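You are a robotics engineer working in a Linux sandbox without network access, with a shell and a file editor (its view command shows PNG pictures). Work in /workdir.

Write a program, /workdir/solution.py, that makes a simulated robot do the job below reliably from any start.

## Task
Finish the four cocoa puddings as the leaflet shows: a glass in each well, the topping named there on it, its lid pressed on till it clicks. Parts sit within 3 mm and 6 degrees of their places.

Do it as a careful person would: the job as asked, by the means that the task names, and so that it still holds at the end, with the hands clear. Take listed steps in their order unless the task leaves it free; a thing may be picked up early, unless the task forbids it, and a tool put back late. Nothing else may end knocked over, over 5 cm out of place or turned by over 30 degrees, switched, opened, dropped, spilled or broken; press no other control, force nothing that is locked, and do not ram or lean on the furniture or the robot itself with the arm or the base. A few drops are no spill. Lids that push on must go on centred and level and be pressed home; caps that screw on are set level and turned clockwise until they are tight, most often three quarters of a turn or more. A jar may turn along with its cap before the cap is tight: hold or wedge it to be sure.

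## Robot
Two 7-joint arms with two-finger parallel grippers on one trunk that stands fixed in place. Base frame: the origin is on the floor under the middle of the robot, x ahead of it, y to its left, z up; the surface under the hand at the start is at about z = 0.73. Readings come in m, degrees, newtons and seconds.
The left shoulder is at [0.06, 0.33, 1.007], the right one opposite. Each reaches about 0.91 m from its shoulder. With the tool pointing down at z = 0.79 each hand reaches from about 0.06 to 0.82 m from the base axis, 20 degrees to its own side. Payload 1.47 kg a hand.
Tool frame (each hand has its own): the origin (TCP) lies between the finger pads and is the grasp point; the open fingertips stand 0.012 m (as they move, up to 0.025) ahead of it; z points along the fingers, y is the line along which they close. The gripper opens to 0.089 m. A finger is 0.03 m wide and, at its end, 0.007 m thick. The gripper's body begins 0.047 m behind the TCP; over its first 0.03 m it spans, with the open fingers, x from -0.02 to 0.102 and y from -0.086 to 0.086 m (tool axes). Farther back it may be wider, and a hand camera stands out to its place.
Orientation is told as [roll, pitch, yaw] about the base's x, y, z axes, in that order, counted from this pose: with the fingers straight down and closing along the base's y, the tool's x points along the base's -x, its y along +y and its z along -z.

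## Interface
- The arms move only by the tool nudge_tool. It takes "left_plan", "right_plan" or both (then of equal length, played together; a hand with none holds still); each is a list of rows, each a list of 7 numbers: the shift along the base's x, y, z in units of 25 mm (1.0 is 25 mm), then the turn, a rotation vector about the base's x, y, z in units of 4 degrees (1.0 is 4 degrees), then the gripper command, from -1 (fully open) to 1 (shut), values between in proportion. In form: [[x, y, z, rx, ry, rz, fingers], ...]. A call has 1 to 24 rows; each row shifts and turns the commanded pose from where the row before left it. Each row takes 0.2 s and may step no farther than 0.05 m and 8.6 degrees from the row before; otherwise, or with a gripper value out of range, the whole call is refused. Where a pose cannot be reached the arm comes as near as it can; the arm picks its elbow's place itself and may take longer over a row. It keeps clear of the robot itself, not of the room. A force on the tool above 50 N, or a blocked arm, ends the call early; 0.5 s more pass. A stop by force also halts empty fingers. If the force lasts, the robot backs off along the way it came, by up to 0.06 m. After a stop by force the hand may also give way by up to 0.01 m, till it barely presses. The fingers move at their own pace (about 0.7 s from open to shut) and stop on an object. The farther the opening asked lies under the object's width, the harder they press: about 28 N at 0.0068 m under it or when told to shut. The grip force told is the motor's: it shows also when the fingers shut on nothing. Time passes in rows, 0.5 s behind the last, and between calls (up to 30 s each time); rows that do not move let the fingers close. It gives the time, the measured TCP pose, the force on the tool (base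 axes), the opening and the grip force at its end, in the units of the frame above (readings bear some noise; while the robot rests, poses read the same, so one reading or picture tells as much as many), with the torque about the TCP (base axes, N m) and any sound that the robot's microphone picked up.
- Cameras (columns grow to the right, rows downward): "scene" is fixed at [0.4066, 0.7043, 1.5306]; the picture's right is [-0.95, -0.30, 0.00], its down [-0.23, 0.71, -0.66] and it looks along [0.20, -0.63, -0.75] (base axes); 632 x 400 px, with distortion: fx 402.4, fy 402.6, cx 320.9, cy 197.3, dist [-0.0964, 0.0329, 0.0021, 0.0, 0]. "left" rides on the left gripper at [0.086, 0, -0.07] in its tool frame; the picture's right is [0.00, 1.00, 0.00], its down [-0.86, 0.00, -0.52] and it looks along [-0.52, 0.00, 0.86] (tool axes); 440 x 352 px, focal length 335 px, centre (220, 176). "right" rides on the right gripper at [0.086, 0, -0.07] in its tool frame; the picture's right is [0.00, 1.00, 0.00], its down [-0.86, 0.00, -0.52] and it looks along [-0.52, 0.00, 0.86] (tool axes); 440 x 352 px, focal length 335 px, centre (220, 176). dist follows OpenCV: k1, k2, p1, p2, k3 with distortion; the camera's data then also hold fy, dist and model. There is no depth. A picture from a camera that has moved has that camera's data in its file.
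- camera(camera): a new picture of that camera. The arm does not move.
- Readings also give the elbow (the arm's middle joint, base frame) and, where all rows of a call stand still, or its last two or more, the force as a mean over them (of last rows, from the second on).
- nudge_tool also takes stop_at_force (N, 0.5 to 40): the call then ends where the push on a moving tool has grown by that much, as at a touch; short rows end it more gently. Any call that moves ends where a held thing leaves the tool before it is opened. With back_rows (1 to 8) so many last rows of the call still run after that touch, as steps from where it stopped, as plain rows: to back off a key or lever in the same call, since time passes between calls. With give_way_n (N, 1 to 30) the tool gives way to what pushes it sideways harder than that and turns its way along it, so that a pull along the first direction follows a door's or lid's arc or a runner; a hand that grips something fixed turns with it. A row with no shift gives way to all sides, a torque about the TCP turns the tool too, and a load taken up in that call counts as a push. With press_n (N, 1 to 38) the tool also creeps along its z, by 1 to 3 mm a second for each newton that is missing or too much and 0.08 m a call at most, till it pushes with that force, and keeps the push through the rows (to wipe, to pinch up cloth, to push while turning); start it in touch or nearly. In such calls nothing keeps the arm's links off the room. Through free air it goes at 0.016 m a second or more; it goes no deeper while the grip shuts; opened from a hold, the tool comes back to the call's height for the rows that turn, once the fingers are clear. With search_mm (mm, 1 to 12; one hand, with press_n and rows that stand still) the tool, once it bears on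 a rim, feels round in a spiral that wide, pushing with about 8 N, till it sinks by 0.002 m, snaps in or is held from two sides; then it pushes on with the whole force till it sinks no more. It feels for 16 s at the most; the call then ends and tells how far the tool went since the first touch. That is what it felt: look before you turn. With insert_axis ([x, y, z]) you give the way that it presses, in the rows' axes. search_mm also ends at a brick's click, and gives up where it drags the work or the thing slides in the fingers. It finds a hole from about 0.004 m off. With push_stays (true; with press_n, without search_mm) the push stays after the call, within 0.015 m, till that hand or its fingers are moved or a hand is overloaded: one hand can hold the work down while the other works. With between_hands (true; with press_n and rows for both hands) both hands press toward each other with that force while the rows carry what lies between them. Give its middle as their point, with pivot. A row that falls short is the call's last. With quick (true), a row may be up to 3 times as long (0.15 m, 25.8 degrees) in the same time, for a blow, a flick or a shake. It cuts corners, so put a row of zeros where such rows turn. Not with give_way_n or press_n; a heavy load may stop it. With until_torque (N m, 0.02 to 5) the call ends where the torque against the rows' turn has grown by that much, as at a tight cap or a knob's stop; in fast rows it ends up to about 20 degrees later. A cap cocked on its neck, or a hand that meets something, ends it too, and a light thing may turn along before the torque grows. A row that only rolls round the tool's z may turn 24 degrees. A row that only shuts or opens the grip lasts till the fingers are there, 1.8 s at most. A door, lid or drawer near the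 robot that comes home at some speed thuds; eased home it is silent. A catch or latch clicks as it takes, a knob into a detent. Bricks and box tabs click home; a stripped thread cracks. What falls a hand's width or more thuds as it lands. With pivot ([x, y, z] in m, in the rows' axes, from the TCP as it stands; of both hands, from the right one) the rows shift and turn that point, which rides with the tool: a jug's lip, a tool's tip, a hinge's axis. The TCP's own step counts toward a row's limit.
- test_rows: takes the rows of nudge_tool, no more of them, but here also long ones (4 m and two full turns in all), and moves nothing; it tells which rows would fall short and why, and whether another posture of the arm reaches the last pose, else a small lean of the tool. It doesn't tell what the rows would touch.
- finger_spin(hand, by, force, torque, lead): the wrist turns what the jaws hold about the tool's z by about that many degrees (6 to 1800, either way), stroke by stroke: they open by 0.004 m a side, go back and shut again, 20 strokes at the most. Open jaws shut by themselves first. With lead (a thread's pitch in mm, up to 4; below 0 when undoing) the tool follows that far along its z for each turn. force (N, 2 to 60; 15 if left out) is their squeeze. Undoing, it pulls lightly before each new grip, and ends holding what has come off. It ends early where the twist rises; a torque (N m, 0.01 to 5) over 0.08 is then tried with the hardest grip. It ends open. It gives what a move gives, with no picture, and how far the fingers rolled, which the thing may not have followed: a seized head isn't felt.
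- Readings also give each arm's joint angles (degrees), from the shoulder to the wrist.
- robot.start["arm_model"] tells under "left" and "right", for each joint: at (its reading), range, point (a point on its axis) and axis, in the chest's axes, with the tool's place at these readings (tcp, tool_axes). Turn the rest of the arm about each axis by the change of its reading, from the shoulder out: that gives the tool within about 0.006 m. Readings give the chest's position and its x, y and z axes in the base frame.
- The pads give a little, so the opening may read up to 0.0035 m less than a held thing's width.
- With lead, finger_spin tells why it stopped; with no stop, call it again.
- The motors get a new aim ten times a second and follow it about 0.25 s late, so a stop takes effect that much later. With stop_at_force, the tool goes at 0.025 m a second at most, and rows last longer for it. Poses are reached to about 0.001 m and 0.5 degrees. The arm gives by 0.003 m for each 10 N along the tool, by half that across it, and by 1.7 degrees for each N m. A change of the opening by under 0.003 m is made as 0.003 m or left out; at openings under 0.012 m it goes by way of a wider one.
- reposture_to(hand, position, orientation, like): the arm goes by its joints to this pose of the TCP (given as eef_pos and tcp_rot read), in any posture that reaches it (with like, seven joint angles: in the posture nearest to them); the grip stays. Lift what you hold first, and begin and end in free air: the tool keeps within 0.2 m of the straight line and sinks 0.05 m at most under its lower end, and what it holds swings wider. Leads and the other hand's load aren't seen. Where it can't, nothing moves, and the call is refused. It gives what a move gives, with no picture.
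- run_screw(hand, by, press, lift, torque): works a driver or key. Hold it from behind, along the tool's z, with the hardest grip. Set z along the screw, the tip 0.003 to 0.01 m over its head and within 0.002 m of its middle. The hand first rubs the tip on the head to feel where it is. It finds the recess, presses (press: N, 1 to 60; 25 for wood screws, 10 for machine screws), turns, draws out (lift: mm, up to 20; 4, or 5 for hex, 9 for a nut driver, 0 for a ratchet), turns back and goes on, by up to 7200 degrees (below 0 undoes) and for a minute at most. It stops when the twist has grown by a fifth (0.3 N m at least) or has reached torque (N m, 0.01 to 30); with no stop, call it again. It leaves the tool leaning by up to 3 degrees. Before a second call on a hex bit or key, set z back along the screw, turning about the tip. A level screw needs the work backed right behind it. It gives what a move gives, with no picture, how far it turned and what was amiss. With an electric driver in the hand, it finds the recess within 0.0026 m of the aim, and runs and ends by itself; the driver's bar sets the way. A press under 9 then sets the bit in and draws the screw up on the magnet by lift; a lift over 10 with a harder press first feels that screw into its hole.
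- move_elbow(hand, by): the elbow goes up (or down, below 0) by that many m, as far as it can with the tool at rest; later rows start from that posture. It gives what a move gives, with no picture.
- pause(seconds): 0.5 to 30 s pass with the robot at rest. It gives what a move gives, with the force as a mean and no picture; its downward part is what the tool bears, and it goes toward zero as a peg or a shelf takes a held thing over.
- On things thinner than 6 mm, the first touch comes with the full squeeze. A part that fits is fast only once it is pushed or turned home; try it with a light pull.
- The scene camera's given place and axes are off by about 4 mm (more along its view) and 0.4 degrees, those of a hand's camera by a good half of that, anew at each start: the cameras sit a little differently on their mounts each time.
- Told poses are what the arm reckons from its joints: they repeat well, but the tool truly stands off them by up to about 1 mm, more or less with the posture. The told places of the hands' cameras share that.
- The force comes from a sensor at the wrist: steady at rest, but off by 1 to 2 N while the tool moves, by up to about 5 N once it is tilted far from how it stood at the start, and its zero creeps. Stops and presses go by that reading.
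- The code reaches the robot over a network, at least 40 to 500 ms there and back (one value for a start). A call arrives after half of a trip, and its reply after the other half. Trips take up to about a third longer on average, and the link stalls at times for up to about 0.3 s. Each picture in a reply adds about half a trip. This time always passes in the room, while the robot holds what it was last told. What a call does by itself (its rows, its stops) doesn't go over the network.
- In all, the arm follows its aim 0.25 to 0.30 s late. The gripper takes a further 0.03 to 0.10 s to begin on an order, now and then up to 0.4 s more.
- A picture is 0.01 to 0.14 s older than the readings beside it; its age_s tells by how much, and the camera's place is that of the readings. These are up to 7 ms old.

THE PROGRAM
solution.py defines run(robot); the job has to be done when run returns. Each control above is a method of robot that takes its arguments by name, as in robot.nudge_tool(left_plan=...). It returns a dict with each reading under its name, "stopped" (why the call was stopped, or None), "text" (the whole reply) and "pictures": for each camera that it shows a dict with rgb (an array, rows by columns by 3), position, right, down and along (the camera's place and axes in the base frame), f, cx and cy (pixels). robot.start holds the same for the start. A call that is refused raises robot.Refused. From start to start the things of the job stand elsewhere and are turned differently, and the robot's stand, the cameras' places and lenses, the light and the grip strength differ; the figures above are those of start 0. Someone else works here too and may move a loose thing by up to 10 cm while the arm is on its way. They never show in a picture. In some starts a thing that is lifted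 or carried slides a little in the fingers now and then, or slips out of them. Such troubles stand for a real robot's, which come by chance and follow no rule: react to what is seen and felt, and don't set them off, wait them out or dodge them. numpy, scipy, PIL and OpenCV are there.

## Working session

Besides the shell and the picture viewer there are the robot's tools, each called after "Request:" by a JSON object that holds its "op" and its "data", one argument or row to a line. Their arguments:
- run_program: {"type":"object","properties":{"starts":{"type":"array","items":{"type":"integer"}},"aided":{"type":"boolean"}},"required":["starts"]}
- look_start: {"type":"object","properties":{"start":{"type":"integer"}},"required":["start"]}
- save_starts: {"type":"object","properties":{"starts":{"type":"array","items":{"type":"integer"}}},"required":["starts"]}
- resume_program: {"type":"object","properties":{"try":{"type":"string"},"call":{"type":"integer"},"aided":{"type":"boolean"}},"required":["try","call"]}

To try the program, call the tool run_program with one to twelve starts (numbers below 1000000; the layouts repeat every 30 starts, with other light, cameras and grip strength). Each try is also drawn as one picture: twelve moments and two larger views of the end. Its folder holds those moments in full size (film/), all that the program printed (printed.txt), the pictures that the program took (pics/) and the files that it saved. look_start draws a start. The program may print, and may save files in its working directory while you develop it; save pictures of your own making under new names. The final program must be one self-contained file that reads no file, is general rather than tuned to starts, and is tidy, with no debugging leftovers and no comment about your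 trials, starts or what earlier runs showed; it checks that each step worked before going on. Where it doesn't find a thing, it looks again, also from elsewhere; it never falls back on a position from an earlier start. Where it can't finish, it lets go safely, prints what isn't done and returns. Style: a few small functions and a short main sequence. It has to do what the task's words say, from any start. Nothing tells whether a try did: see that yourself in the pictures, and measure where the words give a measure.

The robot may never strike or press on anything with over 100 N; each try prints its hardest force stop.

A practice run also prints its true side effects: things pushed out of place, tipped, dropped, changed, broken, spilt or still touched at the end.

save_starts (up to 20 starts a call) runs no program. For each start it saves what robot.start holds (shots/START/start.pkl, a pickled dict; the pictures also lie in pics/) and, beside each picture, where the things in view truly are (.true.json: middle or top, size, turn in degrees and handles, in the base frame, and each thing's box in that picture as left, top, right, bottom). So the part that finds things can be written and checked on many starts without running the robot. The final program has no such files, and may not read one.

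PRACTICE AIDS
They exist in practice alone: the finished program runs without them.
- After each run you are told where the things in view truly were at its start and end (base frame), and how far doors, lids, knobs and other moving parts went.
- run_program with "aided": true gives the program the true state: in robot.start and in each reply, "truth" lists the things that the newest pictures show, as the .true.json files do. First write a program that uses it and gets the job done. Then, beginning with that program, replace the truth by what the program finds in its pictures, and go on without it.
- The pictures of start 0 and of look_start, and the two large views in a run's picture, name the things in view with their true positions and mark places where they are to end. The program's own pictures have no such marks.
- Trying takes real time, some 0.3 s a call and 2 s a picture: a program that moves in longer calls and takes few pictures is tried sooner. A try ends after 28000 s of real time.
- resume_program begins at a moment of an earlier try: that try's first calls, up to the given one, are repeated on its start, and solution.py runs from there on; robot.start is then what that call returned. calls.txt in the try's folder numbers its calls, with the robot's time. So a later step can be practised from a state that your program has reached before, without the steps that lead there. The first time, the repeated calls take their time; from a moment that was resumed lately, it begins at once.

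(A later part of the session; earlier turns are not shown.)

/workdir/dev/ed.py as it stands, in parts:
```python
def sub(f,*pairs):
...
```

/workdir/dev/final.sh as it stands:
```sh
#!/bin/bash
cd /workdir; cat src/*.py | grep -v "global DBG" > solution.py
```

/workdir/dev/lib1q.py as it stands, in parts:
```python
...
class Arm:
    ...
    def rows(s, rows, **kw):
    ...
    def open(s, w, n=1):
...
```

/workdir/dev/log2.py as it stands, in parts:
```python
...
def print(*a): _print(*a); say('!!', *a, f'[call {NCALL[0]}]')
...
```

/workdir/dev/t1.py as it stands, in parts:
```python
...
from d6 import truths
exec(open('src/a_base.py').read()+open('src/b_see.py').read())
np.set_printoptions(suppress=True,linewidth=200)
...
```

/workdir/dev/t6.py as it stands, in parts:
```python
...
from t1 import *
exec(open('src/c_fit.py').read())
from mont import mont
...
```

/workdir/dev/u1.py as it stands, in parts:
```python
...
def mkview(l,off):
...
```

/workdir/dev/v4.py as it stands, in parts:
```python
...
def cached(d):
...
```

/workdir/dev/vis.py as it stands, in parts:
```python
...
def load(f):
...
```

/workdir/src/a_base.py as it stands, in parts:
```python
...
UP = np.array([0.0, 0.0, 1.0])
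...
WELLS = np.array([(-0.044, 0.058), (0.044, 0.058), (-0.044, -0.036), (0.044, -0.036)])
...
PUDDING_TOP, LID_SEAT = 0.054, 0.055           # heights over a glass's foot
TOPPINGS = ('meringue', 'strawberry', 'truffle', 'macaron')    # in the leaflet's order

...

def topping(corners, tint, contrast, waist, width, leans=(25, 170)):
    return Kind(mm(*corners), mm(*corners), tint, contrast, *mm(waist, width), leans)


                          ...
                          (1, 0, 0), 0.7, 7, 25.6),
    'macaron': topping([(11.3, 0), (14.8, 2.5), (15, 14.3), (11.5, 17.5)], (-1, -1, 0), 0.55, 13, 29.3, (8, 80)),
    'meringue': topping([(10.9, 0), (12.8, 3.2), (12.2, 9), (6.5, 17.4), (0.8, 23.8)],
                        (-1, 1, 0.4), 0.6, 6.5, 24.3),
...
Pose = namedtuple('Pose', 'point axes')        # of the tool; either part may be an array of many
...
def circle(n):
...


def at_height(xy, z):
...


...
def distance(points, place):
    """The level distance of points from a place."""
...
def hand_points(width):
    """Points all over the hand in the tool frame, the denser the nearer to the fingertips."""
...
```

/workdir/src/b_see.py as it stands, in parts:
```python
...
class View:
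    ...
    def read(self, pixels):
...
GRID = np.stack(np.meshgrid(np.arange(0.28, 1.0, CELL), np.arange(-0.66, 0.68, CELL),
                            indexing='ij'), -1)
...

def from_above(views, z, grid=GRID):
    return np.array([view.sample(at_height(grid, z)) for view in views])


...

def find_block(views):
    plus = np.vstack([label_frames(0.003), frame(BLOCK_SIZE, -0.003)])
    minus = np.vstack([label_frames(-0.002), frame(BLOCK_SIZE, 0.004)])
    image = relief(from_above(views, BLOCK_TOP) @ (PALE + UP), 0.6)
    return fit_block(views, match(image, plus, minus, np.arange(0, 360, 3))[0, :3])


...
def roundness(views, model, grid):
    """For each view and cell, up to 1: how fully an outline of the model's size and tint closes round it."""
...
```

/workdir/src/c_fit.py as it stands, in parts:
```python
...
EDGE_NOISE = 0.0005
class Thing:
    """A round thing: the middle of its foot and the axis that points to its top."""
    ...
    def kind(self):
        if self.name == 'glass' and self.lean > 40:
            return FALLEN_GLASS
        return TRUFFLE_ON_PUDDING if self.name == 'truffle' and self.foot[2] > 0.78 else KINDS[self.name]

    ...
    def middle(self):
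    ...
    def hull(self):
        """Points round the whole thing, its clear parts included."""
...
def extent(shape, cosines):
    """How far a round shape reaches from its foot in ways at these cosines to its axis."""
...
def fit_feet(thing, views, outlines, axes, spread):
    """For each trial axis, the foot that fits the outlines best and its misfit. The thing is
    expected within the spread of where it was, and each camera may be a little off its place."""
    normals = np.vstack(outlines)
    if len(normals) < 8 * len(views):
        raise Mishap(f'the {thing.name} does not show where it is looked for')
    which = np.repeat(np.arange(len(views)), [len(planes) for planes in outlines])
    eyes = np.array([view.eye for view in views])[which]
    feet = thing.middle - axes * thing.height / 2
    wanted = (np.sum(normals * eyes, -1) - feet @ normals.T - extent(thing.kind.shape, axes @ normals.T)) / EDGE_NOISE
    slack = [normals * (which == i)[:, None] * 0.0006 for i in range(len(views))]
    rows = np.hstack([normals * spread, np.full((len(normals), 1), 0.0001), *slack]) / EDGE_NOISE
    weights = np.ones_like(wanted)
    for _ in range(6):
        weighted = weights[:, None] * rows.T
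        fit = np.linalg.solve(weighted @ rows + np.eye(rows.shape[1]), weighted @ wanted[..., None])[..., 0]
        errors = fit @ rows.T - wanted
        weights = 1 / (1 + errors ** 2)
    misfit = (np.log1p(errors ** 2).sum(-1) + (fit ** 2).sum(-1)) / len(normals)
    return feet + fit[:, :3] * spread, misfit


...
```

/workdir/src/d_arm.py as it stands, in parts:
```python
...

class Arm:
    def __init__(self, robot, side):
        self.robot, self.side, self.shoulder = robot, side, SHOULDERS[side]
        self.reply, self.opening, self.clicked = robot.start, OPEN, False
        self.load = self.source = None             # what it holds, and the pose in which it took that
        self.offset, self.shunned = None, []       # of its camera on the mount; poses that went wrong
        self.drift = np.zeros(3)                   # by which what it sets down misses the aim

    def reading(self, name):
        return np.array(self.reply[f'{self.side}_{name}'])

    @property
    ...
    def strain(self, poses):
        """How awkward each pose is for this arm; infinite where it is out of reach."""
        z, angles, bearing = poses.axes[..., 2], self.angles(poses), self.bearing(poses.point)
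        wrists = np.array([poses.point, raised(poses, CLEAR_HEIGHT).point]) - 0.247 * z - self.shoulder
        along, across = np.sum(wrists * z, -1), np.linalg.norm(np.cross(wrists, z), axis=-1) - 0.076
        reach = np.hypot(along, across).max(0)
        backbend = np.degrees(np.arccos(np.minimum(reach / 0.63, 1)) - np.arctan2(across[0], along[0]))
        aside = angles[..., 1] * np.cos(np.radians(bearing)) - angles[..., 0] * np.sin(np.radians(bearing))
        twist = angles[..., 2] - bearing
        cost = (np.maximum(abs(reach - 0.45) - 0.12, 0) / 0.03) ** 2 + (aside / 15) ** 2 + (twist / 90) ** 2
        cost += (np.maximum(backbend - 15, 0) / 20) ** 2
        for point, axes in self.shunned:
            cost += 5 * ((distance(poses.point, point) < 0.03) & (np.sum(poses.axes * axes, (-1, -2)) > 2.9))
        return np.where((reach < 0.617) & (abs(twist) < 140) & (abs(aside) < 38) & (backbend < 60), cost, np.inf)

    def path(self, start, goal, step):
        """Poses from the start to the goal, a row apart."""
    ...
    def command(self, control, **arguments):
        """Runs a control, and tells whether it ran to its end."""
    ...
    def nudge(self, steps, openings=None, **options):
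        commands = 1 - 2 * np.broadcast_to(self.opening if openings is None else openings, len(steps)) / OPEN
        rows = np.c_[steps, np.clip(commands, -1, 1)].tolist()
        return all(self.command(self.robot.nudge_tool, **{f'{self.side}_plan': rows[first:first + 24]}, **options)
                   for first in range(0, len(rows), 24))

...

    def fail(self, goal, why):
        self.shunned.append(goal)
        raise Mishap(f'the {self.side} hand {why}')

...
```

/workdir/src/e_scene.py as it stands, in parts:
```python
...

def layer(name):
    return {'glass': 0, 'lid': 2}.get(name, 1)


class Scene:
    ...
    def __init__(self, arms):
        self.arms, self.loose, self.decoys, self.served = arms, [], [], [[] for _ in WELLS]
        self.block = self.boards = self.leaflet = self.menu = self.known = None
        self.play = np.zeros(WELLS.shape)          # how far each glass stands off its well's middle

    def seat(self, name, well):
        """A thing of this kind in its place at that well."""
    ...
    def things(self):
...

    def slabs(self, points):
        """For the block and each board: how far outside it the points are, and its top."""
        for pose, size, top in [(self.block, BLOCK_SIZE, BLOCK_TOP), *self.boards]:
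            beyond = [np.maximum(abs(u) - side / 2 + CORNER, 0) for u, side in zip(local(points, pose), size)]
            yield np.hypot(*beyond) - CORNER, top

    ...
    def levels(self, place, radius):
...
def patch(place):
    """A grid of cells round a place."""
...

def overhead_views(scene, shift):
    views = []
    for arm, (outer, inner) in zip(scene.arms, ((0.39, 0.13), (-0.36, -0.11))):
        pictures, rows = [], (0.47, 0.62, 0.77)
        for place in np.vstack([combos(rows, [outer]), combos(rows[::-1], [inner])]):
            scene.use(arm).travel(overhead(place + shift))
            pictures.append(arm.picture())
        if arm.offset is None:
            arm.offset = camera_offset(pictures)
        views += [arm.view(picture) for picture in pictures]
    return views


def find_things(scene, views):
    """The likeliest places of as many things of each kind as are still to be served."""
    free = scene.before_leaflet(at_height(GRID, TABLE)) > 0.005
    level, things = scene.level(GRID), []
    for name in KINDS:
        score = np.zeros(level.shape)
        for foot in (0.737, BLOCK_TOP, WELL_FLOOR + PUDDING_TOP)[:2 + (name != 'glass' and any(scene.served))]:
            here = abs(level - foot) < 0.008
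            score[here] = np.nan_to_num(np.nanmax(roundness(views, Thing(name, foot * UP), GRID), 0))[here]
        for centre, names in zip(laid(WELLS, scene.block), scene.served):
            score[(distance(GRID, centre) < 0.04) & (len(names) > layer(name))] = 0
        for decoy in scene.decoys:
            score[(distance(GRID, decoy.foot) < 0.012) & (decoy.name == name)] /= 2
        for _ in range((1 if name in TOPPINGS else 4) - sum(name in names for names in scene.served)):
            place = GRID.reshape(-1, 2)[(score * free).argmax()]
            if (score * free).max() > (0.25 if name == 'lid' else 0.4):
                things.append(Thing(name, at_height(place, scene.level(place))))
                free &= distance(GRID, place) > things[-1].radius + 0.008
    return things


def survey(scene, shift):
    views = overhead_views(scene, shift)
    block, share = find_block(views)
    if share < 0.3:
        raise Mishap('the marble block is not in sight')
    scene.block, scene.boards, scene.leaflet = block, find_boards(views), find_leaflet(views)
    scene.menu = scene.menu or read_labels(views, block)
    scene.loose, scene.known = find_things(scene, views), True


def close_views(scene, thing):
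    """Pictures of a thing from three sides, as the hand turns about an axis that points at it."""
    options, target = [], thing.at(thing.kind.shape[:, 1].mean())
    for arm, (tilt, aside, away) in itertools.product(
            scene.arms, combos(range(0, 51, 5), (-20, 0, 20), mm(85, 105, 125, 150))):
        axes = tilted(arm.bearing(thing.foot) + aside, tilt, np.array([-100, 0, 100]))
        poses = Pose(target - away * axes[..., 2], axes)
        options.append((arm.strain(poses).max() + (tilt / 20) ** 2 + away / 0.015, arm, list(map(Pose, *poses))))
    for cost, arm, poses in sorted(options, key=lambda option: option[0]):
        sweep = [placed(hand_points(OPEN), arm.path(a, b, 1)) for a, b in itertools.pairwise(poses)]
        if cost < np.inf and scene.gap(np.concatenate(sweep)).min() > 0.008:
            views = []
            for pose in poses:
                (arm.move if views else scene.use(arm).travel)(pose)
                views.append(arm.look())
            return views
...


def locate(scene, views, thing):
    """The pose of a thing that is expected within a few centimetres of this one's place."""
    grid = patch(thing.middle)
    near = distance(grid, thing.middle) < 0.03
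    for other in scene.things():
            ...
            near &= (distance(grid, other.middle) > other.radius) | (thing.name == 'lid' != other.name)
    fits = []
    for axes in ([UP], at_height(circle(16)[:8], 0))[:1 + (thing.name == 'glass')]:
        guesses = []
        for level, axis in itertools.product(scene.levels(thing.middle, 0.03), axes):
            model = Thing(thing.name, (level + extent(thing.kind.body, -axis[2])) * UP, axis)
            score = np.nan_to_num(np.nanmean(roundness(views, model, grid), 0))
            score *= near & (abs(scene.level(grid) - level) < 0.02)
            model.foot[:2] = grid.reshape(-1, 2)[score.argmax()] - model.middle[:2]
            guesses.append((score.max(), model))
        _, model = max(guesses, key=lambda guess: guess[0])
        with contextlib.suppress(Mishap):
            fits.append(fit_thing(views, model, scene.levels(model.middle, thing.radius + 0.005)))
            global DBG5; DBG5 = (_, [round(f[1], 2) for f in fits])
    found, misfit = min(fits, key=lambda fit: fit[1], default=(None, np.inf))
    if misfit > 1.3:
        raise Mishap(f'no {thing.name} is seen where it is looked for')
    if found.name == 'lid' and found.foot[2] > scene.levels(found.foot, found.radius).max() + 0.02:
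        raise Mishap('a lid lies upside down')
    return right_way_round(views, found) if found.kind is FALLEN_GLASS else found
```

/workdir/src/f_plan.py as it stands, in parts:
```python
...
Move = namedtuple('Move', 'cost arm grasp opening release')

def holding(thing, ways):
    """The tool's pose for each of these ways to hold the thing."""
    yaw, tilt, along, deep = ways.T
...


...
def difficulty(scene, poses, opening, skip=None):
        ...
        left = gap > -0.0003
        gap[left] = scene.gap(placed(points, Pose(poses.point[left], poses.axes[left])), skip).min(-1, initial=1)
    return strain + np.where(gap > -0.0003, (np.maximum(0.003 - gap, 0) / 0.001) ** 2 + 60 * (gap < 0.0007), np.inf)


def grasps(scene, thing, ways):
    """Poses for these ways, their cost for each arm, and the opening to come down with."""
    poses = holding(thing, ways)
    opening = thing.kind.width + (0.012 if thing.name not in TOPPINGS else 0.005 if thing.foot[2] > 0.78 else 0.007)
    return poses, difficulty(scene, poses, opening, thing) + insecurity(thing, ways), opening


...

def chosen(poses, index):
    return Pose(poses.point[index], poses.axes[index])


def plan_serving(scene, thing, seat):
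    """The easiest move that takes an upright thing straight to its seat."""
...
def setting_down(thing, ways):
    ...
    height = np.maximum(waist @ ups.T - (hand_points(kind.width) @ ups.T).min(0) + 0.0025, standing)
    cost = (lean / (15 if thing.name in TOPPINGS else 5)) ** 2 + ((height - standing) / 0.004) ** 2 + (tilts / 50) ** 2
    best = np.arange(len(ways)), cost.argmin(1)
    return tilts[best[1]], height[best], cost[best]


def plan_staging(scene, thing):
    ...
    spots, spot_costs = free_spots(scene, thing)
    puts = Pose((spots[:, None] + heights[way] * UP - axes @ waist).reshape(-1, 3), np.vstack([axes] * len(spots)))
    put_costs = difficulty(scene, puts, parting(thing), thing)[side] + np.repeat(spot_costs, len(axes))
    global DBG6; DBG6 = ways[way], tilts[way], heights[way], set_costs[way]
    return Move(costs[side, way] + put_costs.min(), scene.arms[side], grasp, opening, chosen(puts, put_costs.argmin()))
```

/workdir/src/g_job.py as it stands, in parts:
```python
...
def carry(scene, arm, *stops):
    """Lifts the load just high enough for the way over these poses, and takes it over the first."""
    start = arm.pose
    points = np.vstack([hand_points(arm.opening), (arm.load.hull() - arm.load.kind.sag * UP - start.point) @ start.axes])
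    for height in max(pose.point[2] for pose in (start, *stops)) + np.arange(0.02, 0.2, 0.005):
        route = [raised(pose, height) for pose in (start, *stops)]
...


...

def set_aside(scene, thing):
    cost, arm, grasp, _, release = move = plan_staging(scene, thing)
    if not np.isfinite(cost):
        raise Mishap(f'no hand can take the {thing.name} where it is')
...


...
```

```bash
cd /workdir && cat > /tmp/e.py <<'EOF'
import sys; sys.path.insert(0,'dev')
from ed import sub
sub('src/a_base.py',
"(11.5, 17.5)], (-1, -1, 0), 0.55, 13, 29.3, (8, 80)),","(11.5, 17.5)],\n                       (-1, -1, 0), 0.55, 13, 29.3, (8, 80)),",
"def topping(corners, tint, contrast, waist, width, leans=(25, 170)):\n","def topping(corners, tint, contrast, waist, width, leans=(25, 170)):\n    \"\"\"A kind of topping, from its measures in millimetres.\"\"\"\n",
"TOPPINGS = (","OVER_BLOCK = 0.78                              # what stands higher than this stands on a pudding\nTOPPINGS = (")
sub('src/b_see.py',
"def from_above(views, z, grid=GRID):\n","def from_above(views, z, grid=GRID):\n    \"\"\"Each view as a map of the level plane at this height.\"\"\"\n",
"def find_block(views):\n","def find_block(views):\n    \"\"\"The pose of the pale block with its four dark labels, and the share of their edges that shows.\"\"\"\n")
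sub('src/c_fit.py',
"""    wanted = (np.sum(normals * eyes, -1) - feet @ normals.T - extent(thing.kind.shape, axes @ normals.T)) / EDGE_NOISE
""","""    reach = feet @ normals.T + extent(thing.kind.shape, axes @ normals.T)
    wanted = (np.sum(normals * eyes, -1) - reach) / EDGE_NOISE
""",
"self.foot[2] > 0.78 else","self.foot[2] > OVER_BLOCK else")
sub('src/d_arm.py',
"""        return np.where((reach < 0.617) & (abs(twist) < 140) & (abs(aside) < 38) & (backbend < 60), cost, np.inf)
""","""        within = (reach < 0.617) & (abs(twist) < 140) & (abs(aside) < 38) & (backbend < 60)
        return np.where(within, cost, np.inf)
""",
"""        rows = np.c_[steps, np.clip(commands, -1, 1)].tolist()
        return all(self.command(self.robot.nudge_tool, **{f'{self.side}_plan': rows[first:first + 24]}, **options)
""","""        rows, plan = np.c_[steps, np.clip(commands, -1, 1)].tolist(), f'{self.side}_plan'
        return all(self.command(self.robot.nudge_tool, **{plan: rows[first:first + 24]}, **options)
""",
"class Arm:\n","class Arm:\n    \"\"\"One arm with its hand and camera. Its moves check that they got where they should.\"\"\"\n\n",
"    def fail(self, goal, why):\n","    def fail(self, goal, why):\n        \"\"\"Gives up on a pose, which later plans then avoid.\"\"\"\n")
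sub('src/e_scene.py',
"def layer(name):\n","def layer(name):\n    \"\"\"How many things a well must hold before it takes this one.\"\"\"\n",
"""        options.append((arm.strain(poses).max() + (tilt / 20) ** 2 + away / 0.015, arm, list(map(Pose, *poses))))
""","""        cost = arm.strain(poses).max() + (tilt / 20) ** 2 + away / 0.015
        options.append((cost, arm, list(map(Pose, *poses))))
""",
"""        self.arms, self.loose, self.decoys, self.served = arms, [], [], [[] for _ in WELLS]
""","""        self.arms, self.loose, self.served = arms, [], [[] for _ in WELLS]
        self.decoys = []                           # what looked like a thing from afar, but not from near
""",
"def overhead_views(scene, shift):\n","def overhead_views(scene, shift):\n    \"\"\"Pictures from both hands that together cover the table.\"\"\"\n",
"def survey(scene, shift):\n","def survey(scene, shift):\n    \"\"\"Finds everything on the table afresh.\"\"\"\n",
"""def locate(scene, views, thing):
    \"\"\"The pose of a thing that is expected within a few centimetres of this one's place.\"\"\"
    grid = patch(thing.middle)
""","""def first_guess(scene, views, thing, axes):
    \"\"\"The likeliest rough pose with one of these axes, near the thing's place and off other things.\"\"\"
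    grid, guesses = patch(thing.middle), []
""",
"""    fits = []
    for axes in ([UP], at_height(circle(16)[:8], 0))[:1 + (thing.name == 'glass')]:
        guesses = []
        for level, axis in itertools.product(scene.levels(thing.middle, 0.03), axes):
            model = Thing(thing.name, (level + extent(thing.kind.body, -axis[2])) * UP, axis)
            score = np.nan_to_num(np.nanmean(roundness(views, model, grid), 0))
            score *= near & (abs(scene.level(grid) - level) < 0.02)
            model.foot[:2] = grid.reshape(-1, 2)[score.argmax()] - model.middle[:2]
            guesses.append((score.max(), model))
        _, model = max(guesses, key=lambda guess: guess[0])
""","""    for level, axis in itertools.product(scene.levels(thing.middle, 0.03), axes):
        model = Thing(thing.name, (level + extent(thing.kind.body, -axis[2])) * UP, axis)
        score = np.nan_to_num(np.nanmean(roundness(views, model, grid), 0))
        score *= near & (abs(scene.level(grid) - level) < 0.02)
        model.foot[:2] = grid.reshape(-1, 2)[score.argmax()] - model.middle[:2]
        guesses.append((score.max(), model))
    global DBG9; DBG9 = max(g[0] for g in guesses)
    return max(guesses, key=lambda guess: guess[0])[1]


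def locate(scene, views, thing):
    \"\"\"The pose of a thing that is expected within a few centimetres of this one's place.\"\"\"
    fits, standing, lying = [], [UP], at_height(circle(16)[:8], 0)
    for axes in (standing, lying) if thing.name == 'glass' else (standing,):
        model = first_guess(scene, views, thing, axes)
""",
"DBG5 = (_,","DBG5 = (DBG9,")
sub('src/f_plan.py',
"""def chosen(poses, index):
    return Pose(poses.point[index], poses.axes[index])


""","",
"def holding(thing, ways):","def chosen(poses, index):\n    return Pose(poses.point[index], poses.axes[index])\n\n\ndef holding(thing, ways):",
"Pose(poses.point[left], poses.axes[left])","chosen(poses, left)",
"""    return strain + np.where(gap > -0.0003, (np.maximum(0.003 - gap, 0) / 0.001) ** 2 + 60 * (gap < 0.0007), np.inf)
""","""    price = (np.maximum(0.003 - gap, 0) / 0.001) ** 2 + 60 * (gap < 0.0007)
    return strain + np.where(gap > -0.0003, price, np.inf)
""",
"""    poses = holding(thing, ways)
    opening = thing.kind.width + (0.012 if thing.name not in TOPPINGS else 0.005 if thing.foot[2] > 0.78 else 0.007)
""","""    spare = 0.012 if thing.name not in TOPPINGS else 0.005 if thing.foot[2] > OVER_BLOCK else 0.007
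    poses, opening = holding(thing, ways), thing.kind.width + spare
""",
"""    cost = (lean / (15 if thing.name in TOPPINGS else 5)) ** 2 + ((height - standing) / 0.004) ** 2 + (tilts / 50) ** 2
""","""    harmless = 15 if thing.name in TOPPINGS else 5
    cost = (lean / harmless) ** 2 + ((height - standing) / 0.004) ** 2 + (tilts / 50) ** 2
""",
"""    puts = Pose((spots[:, None] + heights[way] * UP - axes @ waist).reshape(-1, 3), np.vstack([axes] * len(spots)))
""","""    points = spots[:, None] + heights[way] * UP - axes @ waist
    puts = Pose(points.reshape(-1, 3), np.vstack([axes] * len(spots)))
""",
"""    return Move(costs[side, way] + put_costs.min(), scene.arms[side], grasp, opening, chosen(puts, put_costs.argmin()))
""","""    release = chosen(puts, put_costs.argmin())
    return Move(costs[side, way] + put_costs.min(), scene.arms[side], grasp, opening, release)
""")
sub('src/g_job.py',
"""    start = arm.pose
    points = np.vstack([hand_points(arm.opening), (arm.load.hull() - arm.load.kind.sag * UP - start.point) @ start.axes])
""","""    start, hanging = arm.pose, arm.load.hull() - arm.load.kind.sag * UP
    points = np.vstack([hand_points(arm.opening), (hanging - start.point) @ start.axes])
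""",
"def set_aside(scene, thing):\n","def set_aside(scene, thing):\n    \"\"\"Stands a thing that leans, lies or is hard to get at on a free spot.\"\"\"\n")
EOF
python3 /tmp/e.py; dev/final.sh; awk 'length>112 {print FILENAME": "FNR": "$0}' src/*.py; python3 dev/v4.py 017_start135:glass:15,20 017_start135:truffle 018_start124:glass:28; python3 dev/u8.py 014_start103:12:0 018_start142:167:4 2>&1 | tail -2; python3 - <<'EOF'
import ast,re
s=open('/workdir/solution.py').read(); t=ast.parse(s)
names=[n.name for n in ast.walk(t) if isinstance(n,(ast.FunctionDef,ast.ClassDef))]+re.findall(r'\b([A-Z][A-Z_]{2,})\b',s)
for n in set(names):
    if len(re.findall(r'\b'+n+r'\b',s))<2: print('unused',n)
EOF
sed -n '/^# -* the job/,$p' solution.py
```

```text
017_start135 15 err [ 1.1 -1.8  0. ] lean 0 T0 0.37 [0.17, 0.19] 63 0.3s
017_start135 20 err [-0.2 -2.8  0. ] lean 0 T0 0.43 [0.45, 0.4] 65 0.3s
017_start135 12 err [ 0.7 -2.  -0.2] lean 146 T142 0.83 [0.28] 108 0.2s
017_start135 67 err [ 1.5 -4.   0.2] lean 146 T142 0.88 [0.29] 108 0.2s
017_start135 71 err [ 1.2 -1.6  1.7] lean 83 T82 0.72 [0.25] 108 0.1s
017_start135 75 err [ 0.9 -2.  -0.1] lean 0 T0 0.79 [0.12] 108 0.2s
017_start135 80 err [ 0.6 -2.  -0.1] lean 0 T0 0.76 [0.71] 102 0.2s
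018_start124 28 err [-0.8  0.7  1.6] lean 88 T89 0.39 [0.61, 0.46] 88 [-0.1  1.   0. ] [0.2   0.21  0.328 0.419] [] 0.3s
  File "<string>", line 922, in locate
u1.Mishap: a lid lies upside down
unused INTER_LINEAR
unused FONT_HERSHEY_SIMPLEX
unused INTER_AREA
unused run
unused BORDER_CONSTANT
# ---------------------------------------------------------------- the job

def find(scene, name, well):
    """The loose thing of this kind that is nearest to the well, measured from close by."""
    things = [thing for thing in scene.loose if thing.name == name]
    if not things:
        raise Mishap(f'no {name} is in sight')
    thing = min(things, key=lambda thing: distance(thing.foot, scene.seat(name, well).foot))
    scene.decoys.append(Thing(name, thing.foot))
    views = close_views(scene, thing)
    found = locate(scene, views, thing)
    scene.decoys.pop()
    thing.foot, thing.axis = found.foot, found.axis
    if distance(thing.foot, scene.seat(name, well).foot) < 0.015:
        scene.check_block(views)
    return thing


def serve(scene, name, well):
    """Gets a thing of this kind to its seat at the well: a lid till it clicks, others till seen there."""
    placer, tolerance = None, 0.004 if name == 'glass' else 0.0015
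    for _ in range(8):
        thing, seat = find(scene, name, well), scene.seat(name, well)
        off = np.linalg.norm(thing.foot - seat.foot)
        if placer and name != 'lid' and off < 0.004:
            placer.drift += (thing.foot - seat.foot) / 2
        if name != 'lid' and thing.lean < 1 and off < tolerance:
            break
        move = plan_serving(scene, thing, seat) if thing.lean < 1 else None
        if move and move.cost < (50 if thing.handled else 12):
            put_in_place(scene, move, thing, well)
            placer, tolerance = move.arm, tolerance + 0.0003
            if name == 'lid' and placer.clicked:
                break
        else:
            set_aside(scene, thing)
        thing.handled = True
    else:
        raise Mishap(f'the {name} does not stay in its place')
    if name == 'glass':
        scene.play[well] = np.clip(0.8 * (thing.foot - seat.foot)[:2], -0.0015, 0.0015)
    scene.loose.remove(thing)
    scene.served[well].append(name)


def make_room(scene):
    """Sets aside the toppings that no hand could take once the glasses stand in the wells."""
    later = copy.copy(scene)
    later.served = [['glass'] for _ in WELLS]
    for thing in scene.loose:
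        if thing.name in TOPPINGS and min(distance(laid(WELLS, scene.block), thing.foot)) < 0.13:
            if plan_staging(later, find(scene, thing.name, 0)).cost > 12:
                set_aside(scene, thing)


def last_look(scene):
    """Strikes off every lid that does not show on its glass, seen from high above."""
    arm = min(scene.arms, key=lambda arm: distance(arm.shoulder, scene.block))
    scene.use(arm).travel(overhead(scene.block[:2]))
    views = [arm.look()]
    for well, names in enumerate(scene.served):
        seat = scene.seat('lid', well)
        grid = patch(seat.foot)
        score = np.nanmax(roundness(views, seat, grid)[0, distance(grid, seat.foot) < 0.005])
        if 'lid' in names and score < 0.2:
            names.remove('lid')


def attempt(scene, step, *arguments):
    """Does a step. After a mishap it starts over from a new survey, then also from other places."""
    for shift in np.outer((0, 0, 1, -1, 0, 1), mm(25, 40)):
        try:
            if not scene.known:
                survey(scene, shift)
            return step(scene, *arguments)
        except (Mishap, ValueError) as mishap:
            print(f'Trying again: {mishap}')
            scene.known = False
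            back_off(scene)


def run(robot):
    warnings.simplefilter('ignore', RuntimeWarning)      # means over hidden pixels are meant to be NaN
    scene = Scene([Arm(robot, side) for side in SHOULDERS])
    attempt(scene, make_room)
    if scene.menu is None:
        return print('Not done: all four puddings')
    wells = np.argsort(-laid(WELLS, scene.block)[:, 0])
    steps = ([('glass', well) for well in wells] + [(name, scene.menu.index(name)) for name in TOPPINGS]
             + [('lid', well) for well in wells])
    for name, well in steps:
        if len(scene.served[well]) == layer(name):
            attempt(scene, serve, name, well)
    attempt(scene, last_look)
    for name, well in steps:
        if name not in scene.served[well]:
            print(f'Not done: the {name} of the {scene.menu[well]} pudding')
```

```bash
cd /workdir && cat > /tmp/e.py <<'EOF'
import sys; sys.path.insert(0,'dev')
from ed import sub
sub('src/e_scene.py',
"""        for decoy in scene.decoys:
            score[(distance(GRID, decoy.foot) < 0.012) & (decoy.name == name)] /= 2
        for _ in range((1 if name in TOPPINGS else 4) - sum(name in names for names in scene.served)):
            place = GRID.reshape(-1, 2)[(score * free).argmax()]
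            if (score * free).max() > (0.25 if name == 'lid' else 0.4):
""","""        score *= (score > (0.25 if name == 'lid' else 0.4)) / 2 ** scene.doubts(name, GRID)
        for _ in range((1 if name in TOPPINGS else 4) - sum(name in names for names in scene.served)):
            place = GRID.reshape(-1, 2)[(score * free).argmax()]
            if (score * free).any():
""",
"    def slabs(self, points):","""    def doubts(self, name, points):
        \"\"\"How often such a thing was looked for in vain at each point.\"\"\"
        return sum(distance(points, decoy.foot) < 0.012 for decoy in self.decoys if decoy.name == name)

    def slabs(self, points):""")
sub('src/g_job.py',
"""    thing = min(things, key=lambda thing: distance(thing.foot, scene.seat(name, well).foot))
""","""    place = scene.seat(name, well).foot
    thing = min(things, key=lambda thing: (scene.doubts(name, thing.foot), distance(thing.foot, place)))
""",
"if distance(thing.foot, scene.seat(name, well).foot) < 0.015:","if distance(thing.foot, place) < 0.015:")
EOF
python3 /tmp/e.py; cat > /tmp/t.py <<'EOF'
import sys; sys.path.insert(0,'dev')
from v4 import *
log,off,sc=cached('runs/017_start147'); V=[mkview(x,off) for x in log[:12]]
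a=find_things(sc,V); print([(t.name[:3],*(t.foot[:2]*1000).round().astype(int).tolist()) for t in a])
sc.decoys=[Thing(t.name,t.foot) for t in a[::2]]*2
a=find_things(sc,V); print([(t.name[:3],*(t.foot[:2]*1000).round().astype(int).tolist()) for t in a], sc.doubts('lid',a[0].foot))
EOF
python3 /tmp/t.py; dev/final.sh
```

```text
[('lid', 608, -158), ('lid', 616, -46), ('lid', 780, -212), ('lid', 724, -16), ('gla', 656, 416), ('gla', 654, 324), ('gla', 544, 330), ('gla', 584, 416), ('str', 632, 12), ('mac', 552, -260), ('mer', 452, -48), ('tru', 584, 20)]
[('lid', 616, -46), ('lid', 724, -16), ('lid', 608, -158), ('lid', 780, -212), ('gla', 654, 324), ('gla', 584, 416), ('gla', 644, 412), ('gla', 532, 330), ('str', 632, 12), ('mac', 552, -260), ('mer', 746, 90), ('tru', 584, 20)] 0
```

Request:
{"op": "run_program", "data": {
  "starts": [151,152,155,157,159,160]
}}

```text
start 151: the program ran to its end; ended at 1312 s after 665 calls; force stops 0; side effects: none; picture: runs/021_start151/film.png
truly, at the start (base frame, m): marble serving block middle [0.666, -0.005, 0.743], turned -90.0 degrees; glass of cocoa pudding middle [0.599, 0.266, 0.771], turned -82.0 degrees; strawberry middle [0.71, -0.409, 0.742], turned -12.0 degrees; glass of cocoa pudding middle [0.611, 0.179, 0.771], turned -82.0 degrees; meringue middle [0.741, -0.131, 0.752], turned 85.0 degrees; glass of cocoa pudding middle [0.708, 0.281, 0.771], turned -82.0 degrees; pistachio macaron middle [0.522, -0.381, 0.743], turned -166.0 degrees; glass of cocoa pudding middle [0.696, 0.188, 0.771], turned 112.0 degrees; chocolate truffle middle [0.831, -0.327, 0.741], turned 50.0 degrees; dome lid middle [0.665, -0.197, 0.757], turned -90.0 degrees; dome lid middle [0.734, -0.294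, 0.757], turned -30.0 degrees; dome lid middle [0.573, -0.234, 0.757], turned -128.0 degrees; dome lid middle [0.597, -0.419, 0.747], turned 167.0 degrees; topping board middle [0.665, -0.24, 0.735], turned -90.0 degrees
truly, at the end (base frame, m): marble serving block middle [0.666, -0.005, 0.743], turned -90.0 degrees; glass of cocoa pudding middle [0.631, -0.048, 0.771], turned -102.0 degrees; strawberry middle [0.725, 0.038, 0.806], turned 28.0 degrees; glass of cocoa pudding middle [0.725, 0.04, 0.771], turned -82.0 degrees; meringue middle [0.723, -0.048, 0.806], turned 86.0 degrees; glass of cocoa pudding middle [0.631, 0.039, 0.771], turned -112.0 degrees; pistachio macaron middle [0.632, 0.039, 0.803], turned -55.0 degrees; glass of cocoa pudding middle [0.725, -0.048, 0.771], turned 93.0 degrees; chocolate truffle middle [0.63, -0.048, 0.805], turned 81.0 degrees; dome lid middle [0.725, -0.048, 0.811], turned -82.0 degrees; dome lid middle [0.631, -0.048, 0.811], turned 1.0 degrees; dome lid middle [0.725, 0.04, 0.811], turned -107.0 degrees; dome lid middle [0.631, 0.039, 0.811], turned -149.0 degrees; pudding leaflet middle [0.937, 0.015, 0.863], turned -90.0 degrees; glass board middle [0.665, 0.23, 0.735], turned -82.0 degrees; topping board middle [0.665, -0.24, 0.735], turned -90.0 degrees
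Trying again: no lid is seen where it is looked for

start 152: the program ran to its end; ended at 1186 s after 680 calls; force stops 0; side effects: none; picture: runs/021_start152/film.png
truly, at the start (base frame, m): marble serving block middle [0.632, 0.119, 0.743], turned -90.0 degrees; glass of cocoa pudding middle [0.55, 0.38, 0.771], turned -95.0 degrees; strawberry middle [0.518, -0.244, 0.752], turned 118.0 degrees; glass of cocoa pudding middle [0.58, 0.29, 0.771], turned 104.0 degrees; meringue middle [0.453, -0.096, 0.746], turned 104.0 degrees; glass of cocoa pudding middle [0.637, 0.375, 0.771], turned 22.0 degrees; pistachio macaron middle [0.656, -0.015, 0.749], turned 127.0 degrees; glass of cocoa pudding middle [0.651, 0.282, 0.771], turned -95.0 degrees; chocolate truffle middle [0.508, -0.322, 0.741], turned 118.0 degrees; dome lid middle [0.615, -0.097, 0.757], turned -90.0 degrees; dome lid middle [0.631, -0.214, 0.757], turned 16.0 degrees; dome lid middle [0.73, -0.098, 0.757], turned 38.0 degrees; dome lid middle [0.68, -0.308, 0.747], turned 22.0 degrees; glass board middle [0.606, 0.33, 0.735], turned -95.0 degrees; topping board middle [0.615, -0.14, 0.735], turned -90.0 degrees
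truly, at the end (base frame, m): marble serving block middle [0.632, 0.119, 0.743], turned -90.0 degrees; glass of cocoa pudding middle [0.595, 0.075, 0.771], turned -135.0 degrees; strawberry middle [0.689, 0.162, 0.806], turned 127.0 degrees; glass of cocoa pudding middle [0.69, 0.074, 0.771], turned 83.0 degrees; meringue middle [0.69, 0.075, 0.806], turned 145.0 degrees; glass of cocoa pudding middle [0.596, 0.163, 0.771], turned 5.0 degrees; pistachio macaron middle [0.596, 0.164, 0.803], turned 117.0 degrees; glass of cocoa pudding middle [0.691, 0.163, 0.771], turned -105.0 degrees; chocolate truffle middle [0.596, 0.076, 0.805], turned 158.0 degrees; dome lid middle [0.69, 0.074, 0.811], turned -67.0 degrees; dome lid middle [0.596, 0.163, 0.811], turned 48.0 degrees; dome lid middle [0.691, 0.163, 0.811], turned 57.0 degrees; dome lid middle [0.595, 0.075, 0.811], turned 59.0 degrees; glass board middle [0.606, 0.33, 0.735], turned -95.0 degrees; pudding leaflet middle [0.891, 0.106, 0.863], turned -90.0 degrees; topping board middle [0.615, -0.14, 0.735], turned -90.0 degrees
Trying again: the meringue does not show where it is looked for

start 155: the program ran to its end; ended at 999 s after 591 calls; force stops 0; side effects: none; picture: runs/021_start155/film.png
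truly, at the start (base frame, m): marble serving block middle [0.676, 0.114, 0.743], turned -89.0 degrees; glass of cocoa pudding middle [0.596, 0.38, 0.771], turned -93.0 degrees; strawberry middle [0.755, -0.304, 0.742], turned 91.0 degrees; glass of cocoa pudding middle [0.592, 0.292, 0.771], turned -93.0 degrees; meringue middle [0.636, -0.028, 0.752], turned -62.0 degrees; glass of cocoa pudding middle [0.705, 0.375, 0.771], turned -93.0 degrees; pistachio macaron middle [0.56, -0.124, 0.749], turned -132.0 degrees; glass of cocoa pudding middle [0.725, 0.281, 0.771], turned -89.0 degrees; chocolate truffle middle [0.828, -0.248, 0.741], turned -45.0 degrees; dome lid middle [0.665, -0.097, 0.757], turned -90.0 degrees; dome lid middle [0.646, -0.2, 0.757], turned 123.0 degrees; dome lid middle [0.765, -0.044, 0.757], turned -11.0 degrees; dome lid middle [0.643, -0.305, 0.747], turned 177.0 degrees; glass board middle [0.654, 0.333, 0.735], turned -93.0 degrees; topping board middle [0.665, -0.14, 0.735], turned -90.0 degrees
truly, at the end (base frame, m): marble serving block middle [0.676, 0.114, 0.743], turned -89.0 degrees; glass of cocoa pudding middle [0.639, 0.157, 0.771], turned -123.0 degrees; strawberry middle [0.734, 0.158, 0.806], turned 131.0 degrees; glass of cocoa pudding middle [0.734, 0.158, 0.771], turned -102.0 degrees; meringue middle [0.736, 0.07, 0.806], turned -51.0 degrees; glass of cocoa pudding middle [0.641, 0.07, 0.771], turned -115.0 degrees; pistachio macaron middle [0.64, 0.157, 0.803], turned -113.0 degrees; glass of cocoa pudding middle [0.736, 0.071, 0.771], turned -119.0 degrees; chocolate truffle middle [0.641, 0.07, 0.805], turned -15.0 degrees; dome lid middle [0.734, 0.158, 0.811], turned -57.0 degrees; dome lid middle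 [0.641, 0.07, 0.811], turned 136.0 degrees; dome lid middle [0.736, 0.071, 0.811], turned -1.0 degrees; dome lid middle [0.639, 0.157, 0.811], turned -145.0 degrees; pudding leaflet middle [0.932, 0.118, 0.863], turned -91.0 degrees; glass board middle [0.654, 0.333, 0.735], turned -93.0 degrees; topping board middle [0.665, -0.14, 0.735], turned -90.0 degrees

start 157: the program ran to its end; ended at 1339 s after 639 calls; force stops 0; side effects: none; picture: runs/021_start157/film.png
truly, at the start (base frame, m): marble serving block middle [0.715, 0.115, 0.743], turned -90.0 degrees; glass of cocoa pudding middle [0.663, 0.377, 0.771], turned -93.0 degrees; strawberry middle [0.713, -0.019, 0.752], turned -124.0 degrees; glass of cocoa pudding middle [0.658, 0.29, 0.771], turned -93.0 degrees; meringue middle [0.85, 0.071, 0.742], turned 130.0 degrees; glass of cocoa pudding middle [0.773, 0.371, 0.771], turned -93.0 degrees; pistachio macaron middle [0.621, -0.299, 0.739], turned 94.0 degrees; glass of cocoa pudding middle [0.78, 0.279, 0.771], turned -113.0 degrees; chocolate truffle middle [0.586, -0.113, 0.751], turned 119.0 degrees; dome lid middle [0.634, -0.206, 0.757], turned 170.0 degrees; dome lid middle [0.715, -0.202, 0.757], turned -90.0 degrees; dome lid middle [0.829, -0.242, 0.757], turned 150.0 degrees; dome lid middle [0.714, -0.315, 0.747], turned 43.0 degrees; topping board middle [0.715, -0.14, 0.735], turned -90.0 degrees
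truly, at the end (base frame, m): marble serving block middle [0.715, 0.115, 0.743], turned -90.0 degrees; glass of cocoa pudding middle [0.68, 0.16, 0.771], turned -113.0 degrees; strawberry middle [0.773, 0.159, 0.806], turned -104.0 degrees; glass of cocoa pudding middle [0.773, 0.071, 0.771], turned -94.0 degrees; meringue middle [0.774, 0.073, 0.806], turned 117.0 degrees; glass of cocoa pudding middle [0.68, 0.071, 0.771], turned -94.0 degrees; pistachio macaron middle [0.68, 0.159, 0.803], turned 113.0 degrees; glass of cocoa pudding middle [0.774, 0.16, 0.771], turned -123.0 degrees; chocolate truffle middle [0.68, 0.071, 0.805], turned 139.0 degrees; dome lid middle [0.773, 0.071, 0.811], turned -170.0 degrees; dome lid middle [0.774, 0.16, 0.811], turned -69.0 degrees; dome lid middle [0.68, 0.16, 0.811], turned 177.0 degrees; dome lid middle [0.68, 0.071, 0.811], turned 64.0 degrees; glass board middle [0.72, 0.33, 0.735], turned -93.0 degrees; pudding leaflet middle [0.985, 0.186, 0.863], turned -90.0 degrees; topping board middle [0.715, -0.14, 0.735], turned -90.0 degrees

start 159: the program ran to its end; ended at 1302 s after 699 calls; force stops 0; side effects: none; picture: runs/021_start159/film.png
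truly, at the start (base frame, m): marble serving block middle [0.714, 0.113, 0.743], turned -93.0 degrees; glass of cocoa pudding middle [0.605, 0.374, 0.771], turned -94.0 degrees; strawberry middle [0.773, -0.025, 0.752], turned -74.0 degrees; glass of cocoa pudding middle [0.599, 0.287, 0.771], turned -94.0 degrees; meringue middle [0.489, -0.115, 0.742], turned -93.0 degrees; glass of cocoa pudding middle [0.674, 0.351, 0.771], turned -15.0 degrees; pistachio macaron middle [0.6, -0.31, 0.739], turned -80.0 degrees; glass of cocoa pudding middle [0.709, 0.279, 0.771], turned -94.0 degrees; chocolate truffle middle [0.834, -0.181, 0.741], turned -168.0 degrees; dome lid middle [0.661, -0.107, 0.757], turned -160.0 degrees; dome lid middle [0.665, -0.202, 0.757], turned -90.0 degrees; dome lid middle [0.758, -0.127, 0.757], turned -19.0 degrees; dome lid middle [0.75, -0.288, 0.753], turned 47.0 degrees; topping board middle [0.665, -0.14, 0.735], turned -90.0 degrees; glass board middle [0.662, 0.327, 0.735], turned -94.0 degrees
truly, at the end (base frame, m): marble serving block middle [0.714, 0.113, 0.743], turned -93.0 degrees; glass of cocoa pudding middle [0.676, 0.072, 0.771], turned -115.0 degrees; strawberry middle [0.775, 0.154, 0.806], turned -84.0 degrees; glass of cocoa pudding middle [0.77, 0.066, 0.771], turned -91.0 degrees; meringue middle [0.768, 0.066, 0.806], turned -93.0 degrees; glass of cocoa pudding middle [0.68, 0.16, 0.771], turned -38.0 degrees; pistachio macaron middle [0.68, 0.159, 0.803], turned -41.0 degrees; glass of cocoa pudding middle [0.775, 0.154, 0.771], turned -74.0 degrees; chocolate truffle middle [0.676, 0.072, 0.805], turned -149.0 degrees; dome lid middle [0.77, 0.066, 0.811], turned -140.0 degrees; dome lid middle [0.68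, 0.16, 0.811], turned -62.0 degrees; dome lid middle [0.775, 0.154, 0.811], turned 2.0 degrees; dome lid middle [0.676, 0.072, 0.811], turned 106.0 degrees; pudding leaflet middle [0.938, 0.112, 0.863], turned -89.0 degrees; glass board middle [0.662, 0.327, 0.735], turned -94.0 degrees; topping board middle [0.665, -0.14, 0.735], turned -90.0 degrees
Trying again: no lid is seen where it is looked for

start 160: the program ran to its end; ended at 1244 s after 690 calls; force stops 0; side effects: none; picture: runs/021_start160/film.png
truly, at the start (base frame, m): marble serving block middle [0.615, 0.065, 0.743], turned -90.0 degrees; glass of cocoa pudding middle [0.565, 0.311, 0.771], turned -90.0 degrees; strawberry middle [0.511, -0.352, 0.742], turned -129.0 degrees; glass of cocoa pudding middle [0.566, 0.223, 0.771], turned -90.0 degrees; meringue middle [0.794, -0.287, 0.742], turned 111.0 degrees; glass of cocoa pudding middle [0.675, 0.312, 0.771], turned -90.0 degrees; pistachio macaron middle [0.662, -0.049, 0.743], turned -111.0 degrees; glass of cocoa pudding middle [0.676, 0.224, 0.771], turned -90.0 degrees; chocolate truffle middle [0.475, -0.16, 0.751], turned 111.0 degrees; dome lid middle [0.602, -0.242, 0.757], turned 80.0 degrees; dome lid middle [0.696, -0.237, 0.757], turned -176.0 degrees; dome lid middle [0.716, -0.337, 0.753], turned -74.0 degrees; dome lid middle [0.603, -0.347, 0.752], turned 164.0 degrees; topping board middle [0.615, -0.19, 0.735], turned -90.0 degrees; glass board middle [0.625, 0.267, 0.735], turned -90.0 degrees
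truly, at the end (base frame, m): marble serving block middle [0.615, 0.065, 0.743], turned -90.0 degrees; glass of cocoa pudding middle [0.58, 0.11, 0.771], turned -109.0 degrees; strawberry middle [0.673, 0.11, 0.806], turned -91.0 degrees; glass of cocoa pudding middle [0.674, 0.021, 0.771], turned -108.0 degrees; meringue middle [0.672, 0.021, 0.806], turned 141.0 degrees; glass of cocoa pudding middle [0.579, 0.022, 0.771], turned -118.0 degrees; pistachio macaron middle [0.58, 0.11, 0.803], turned -155.0 degrees; glass of cocoa pudding middle [0.673, 0.11, 0.771], turned -101.0 degrees; chocolate truffle middle [0.579, 0.022, 0.805], turned 133.0 degrees; dome lid middle [0.674, 0.021, 0.811], turned 103.0 degrees; dome lid middle [0.673, 0.11, 0.811], turned -149.0 degrees; dome lid middle [0.579, 0.022, 0.811], turned -23.0 degrees; dome lid middle [0.58, 0.11, 0.811], turned -155.0 degrees; glass board middle [0.625, 0.267, 0.735], turned -90.0 degrees; pudding leaflet middle [0.89, 0.082, 0.863], turned -89.0 degrees; topping board middle [0.615, -0.19, 0.735], turned -90.0 degrees
```

```bash
cd /workdir && ls && wc -l solution.py && md5sum solution.py && ls runs | tail -20
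```

```text
dev
pics
runs
shots
solution.py
src
start0
1237 solution.py
5f604b7e05e4560131c3843bd70f2b5a  solution.py
016_start133
016_start137
017_start126
017_start135
017_start141
017_start147
018_start124
018_start128
018_start131
018_start142
019_start142
020_start128
020_start133
020_start142
021_start151
021_start152
021_start155
021_start157
021_start159
021_start160
```

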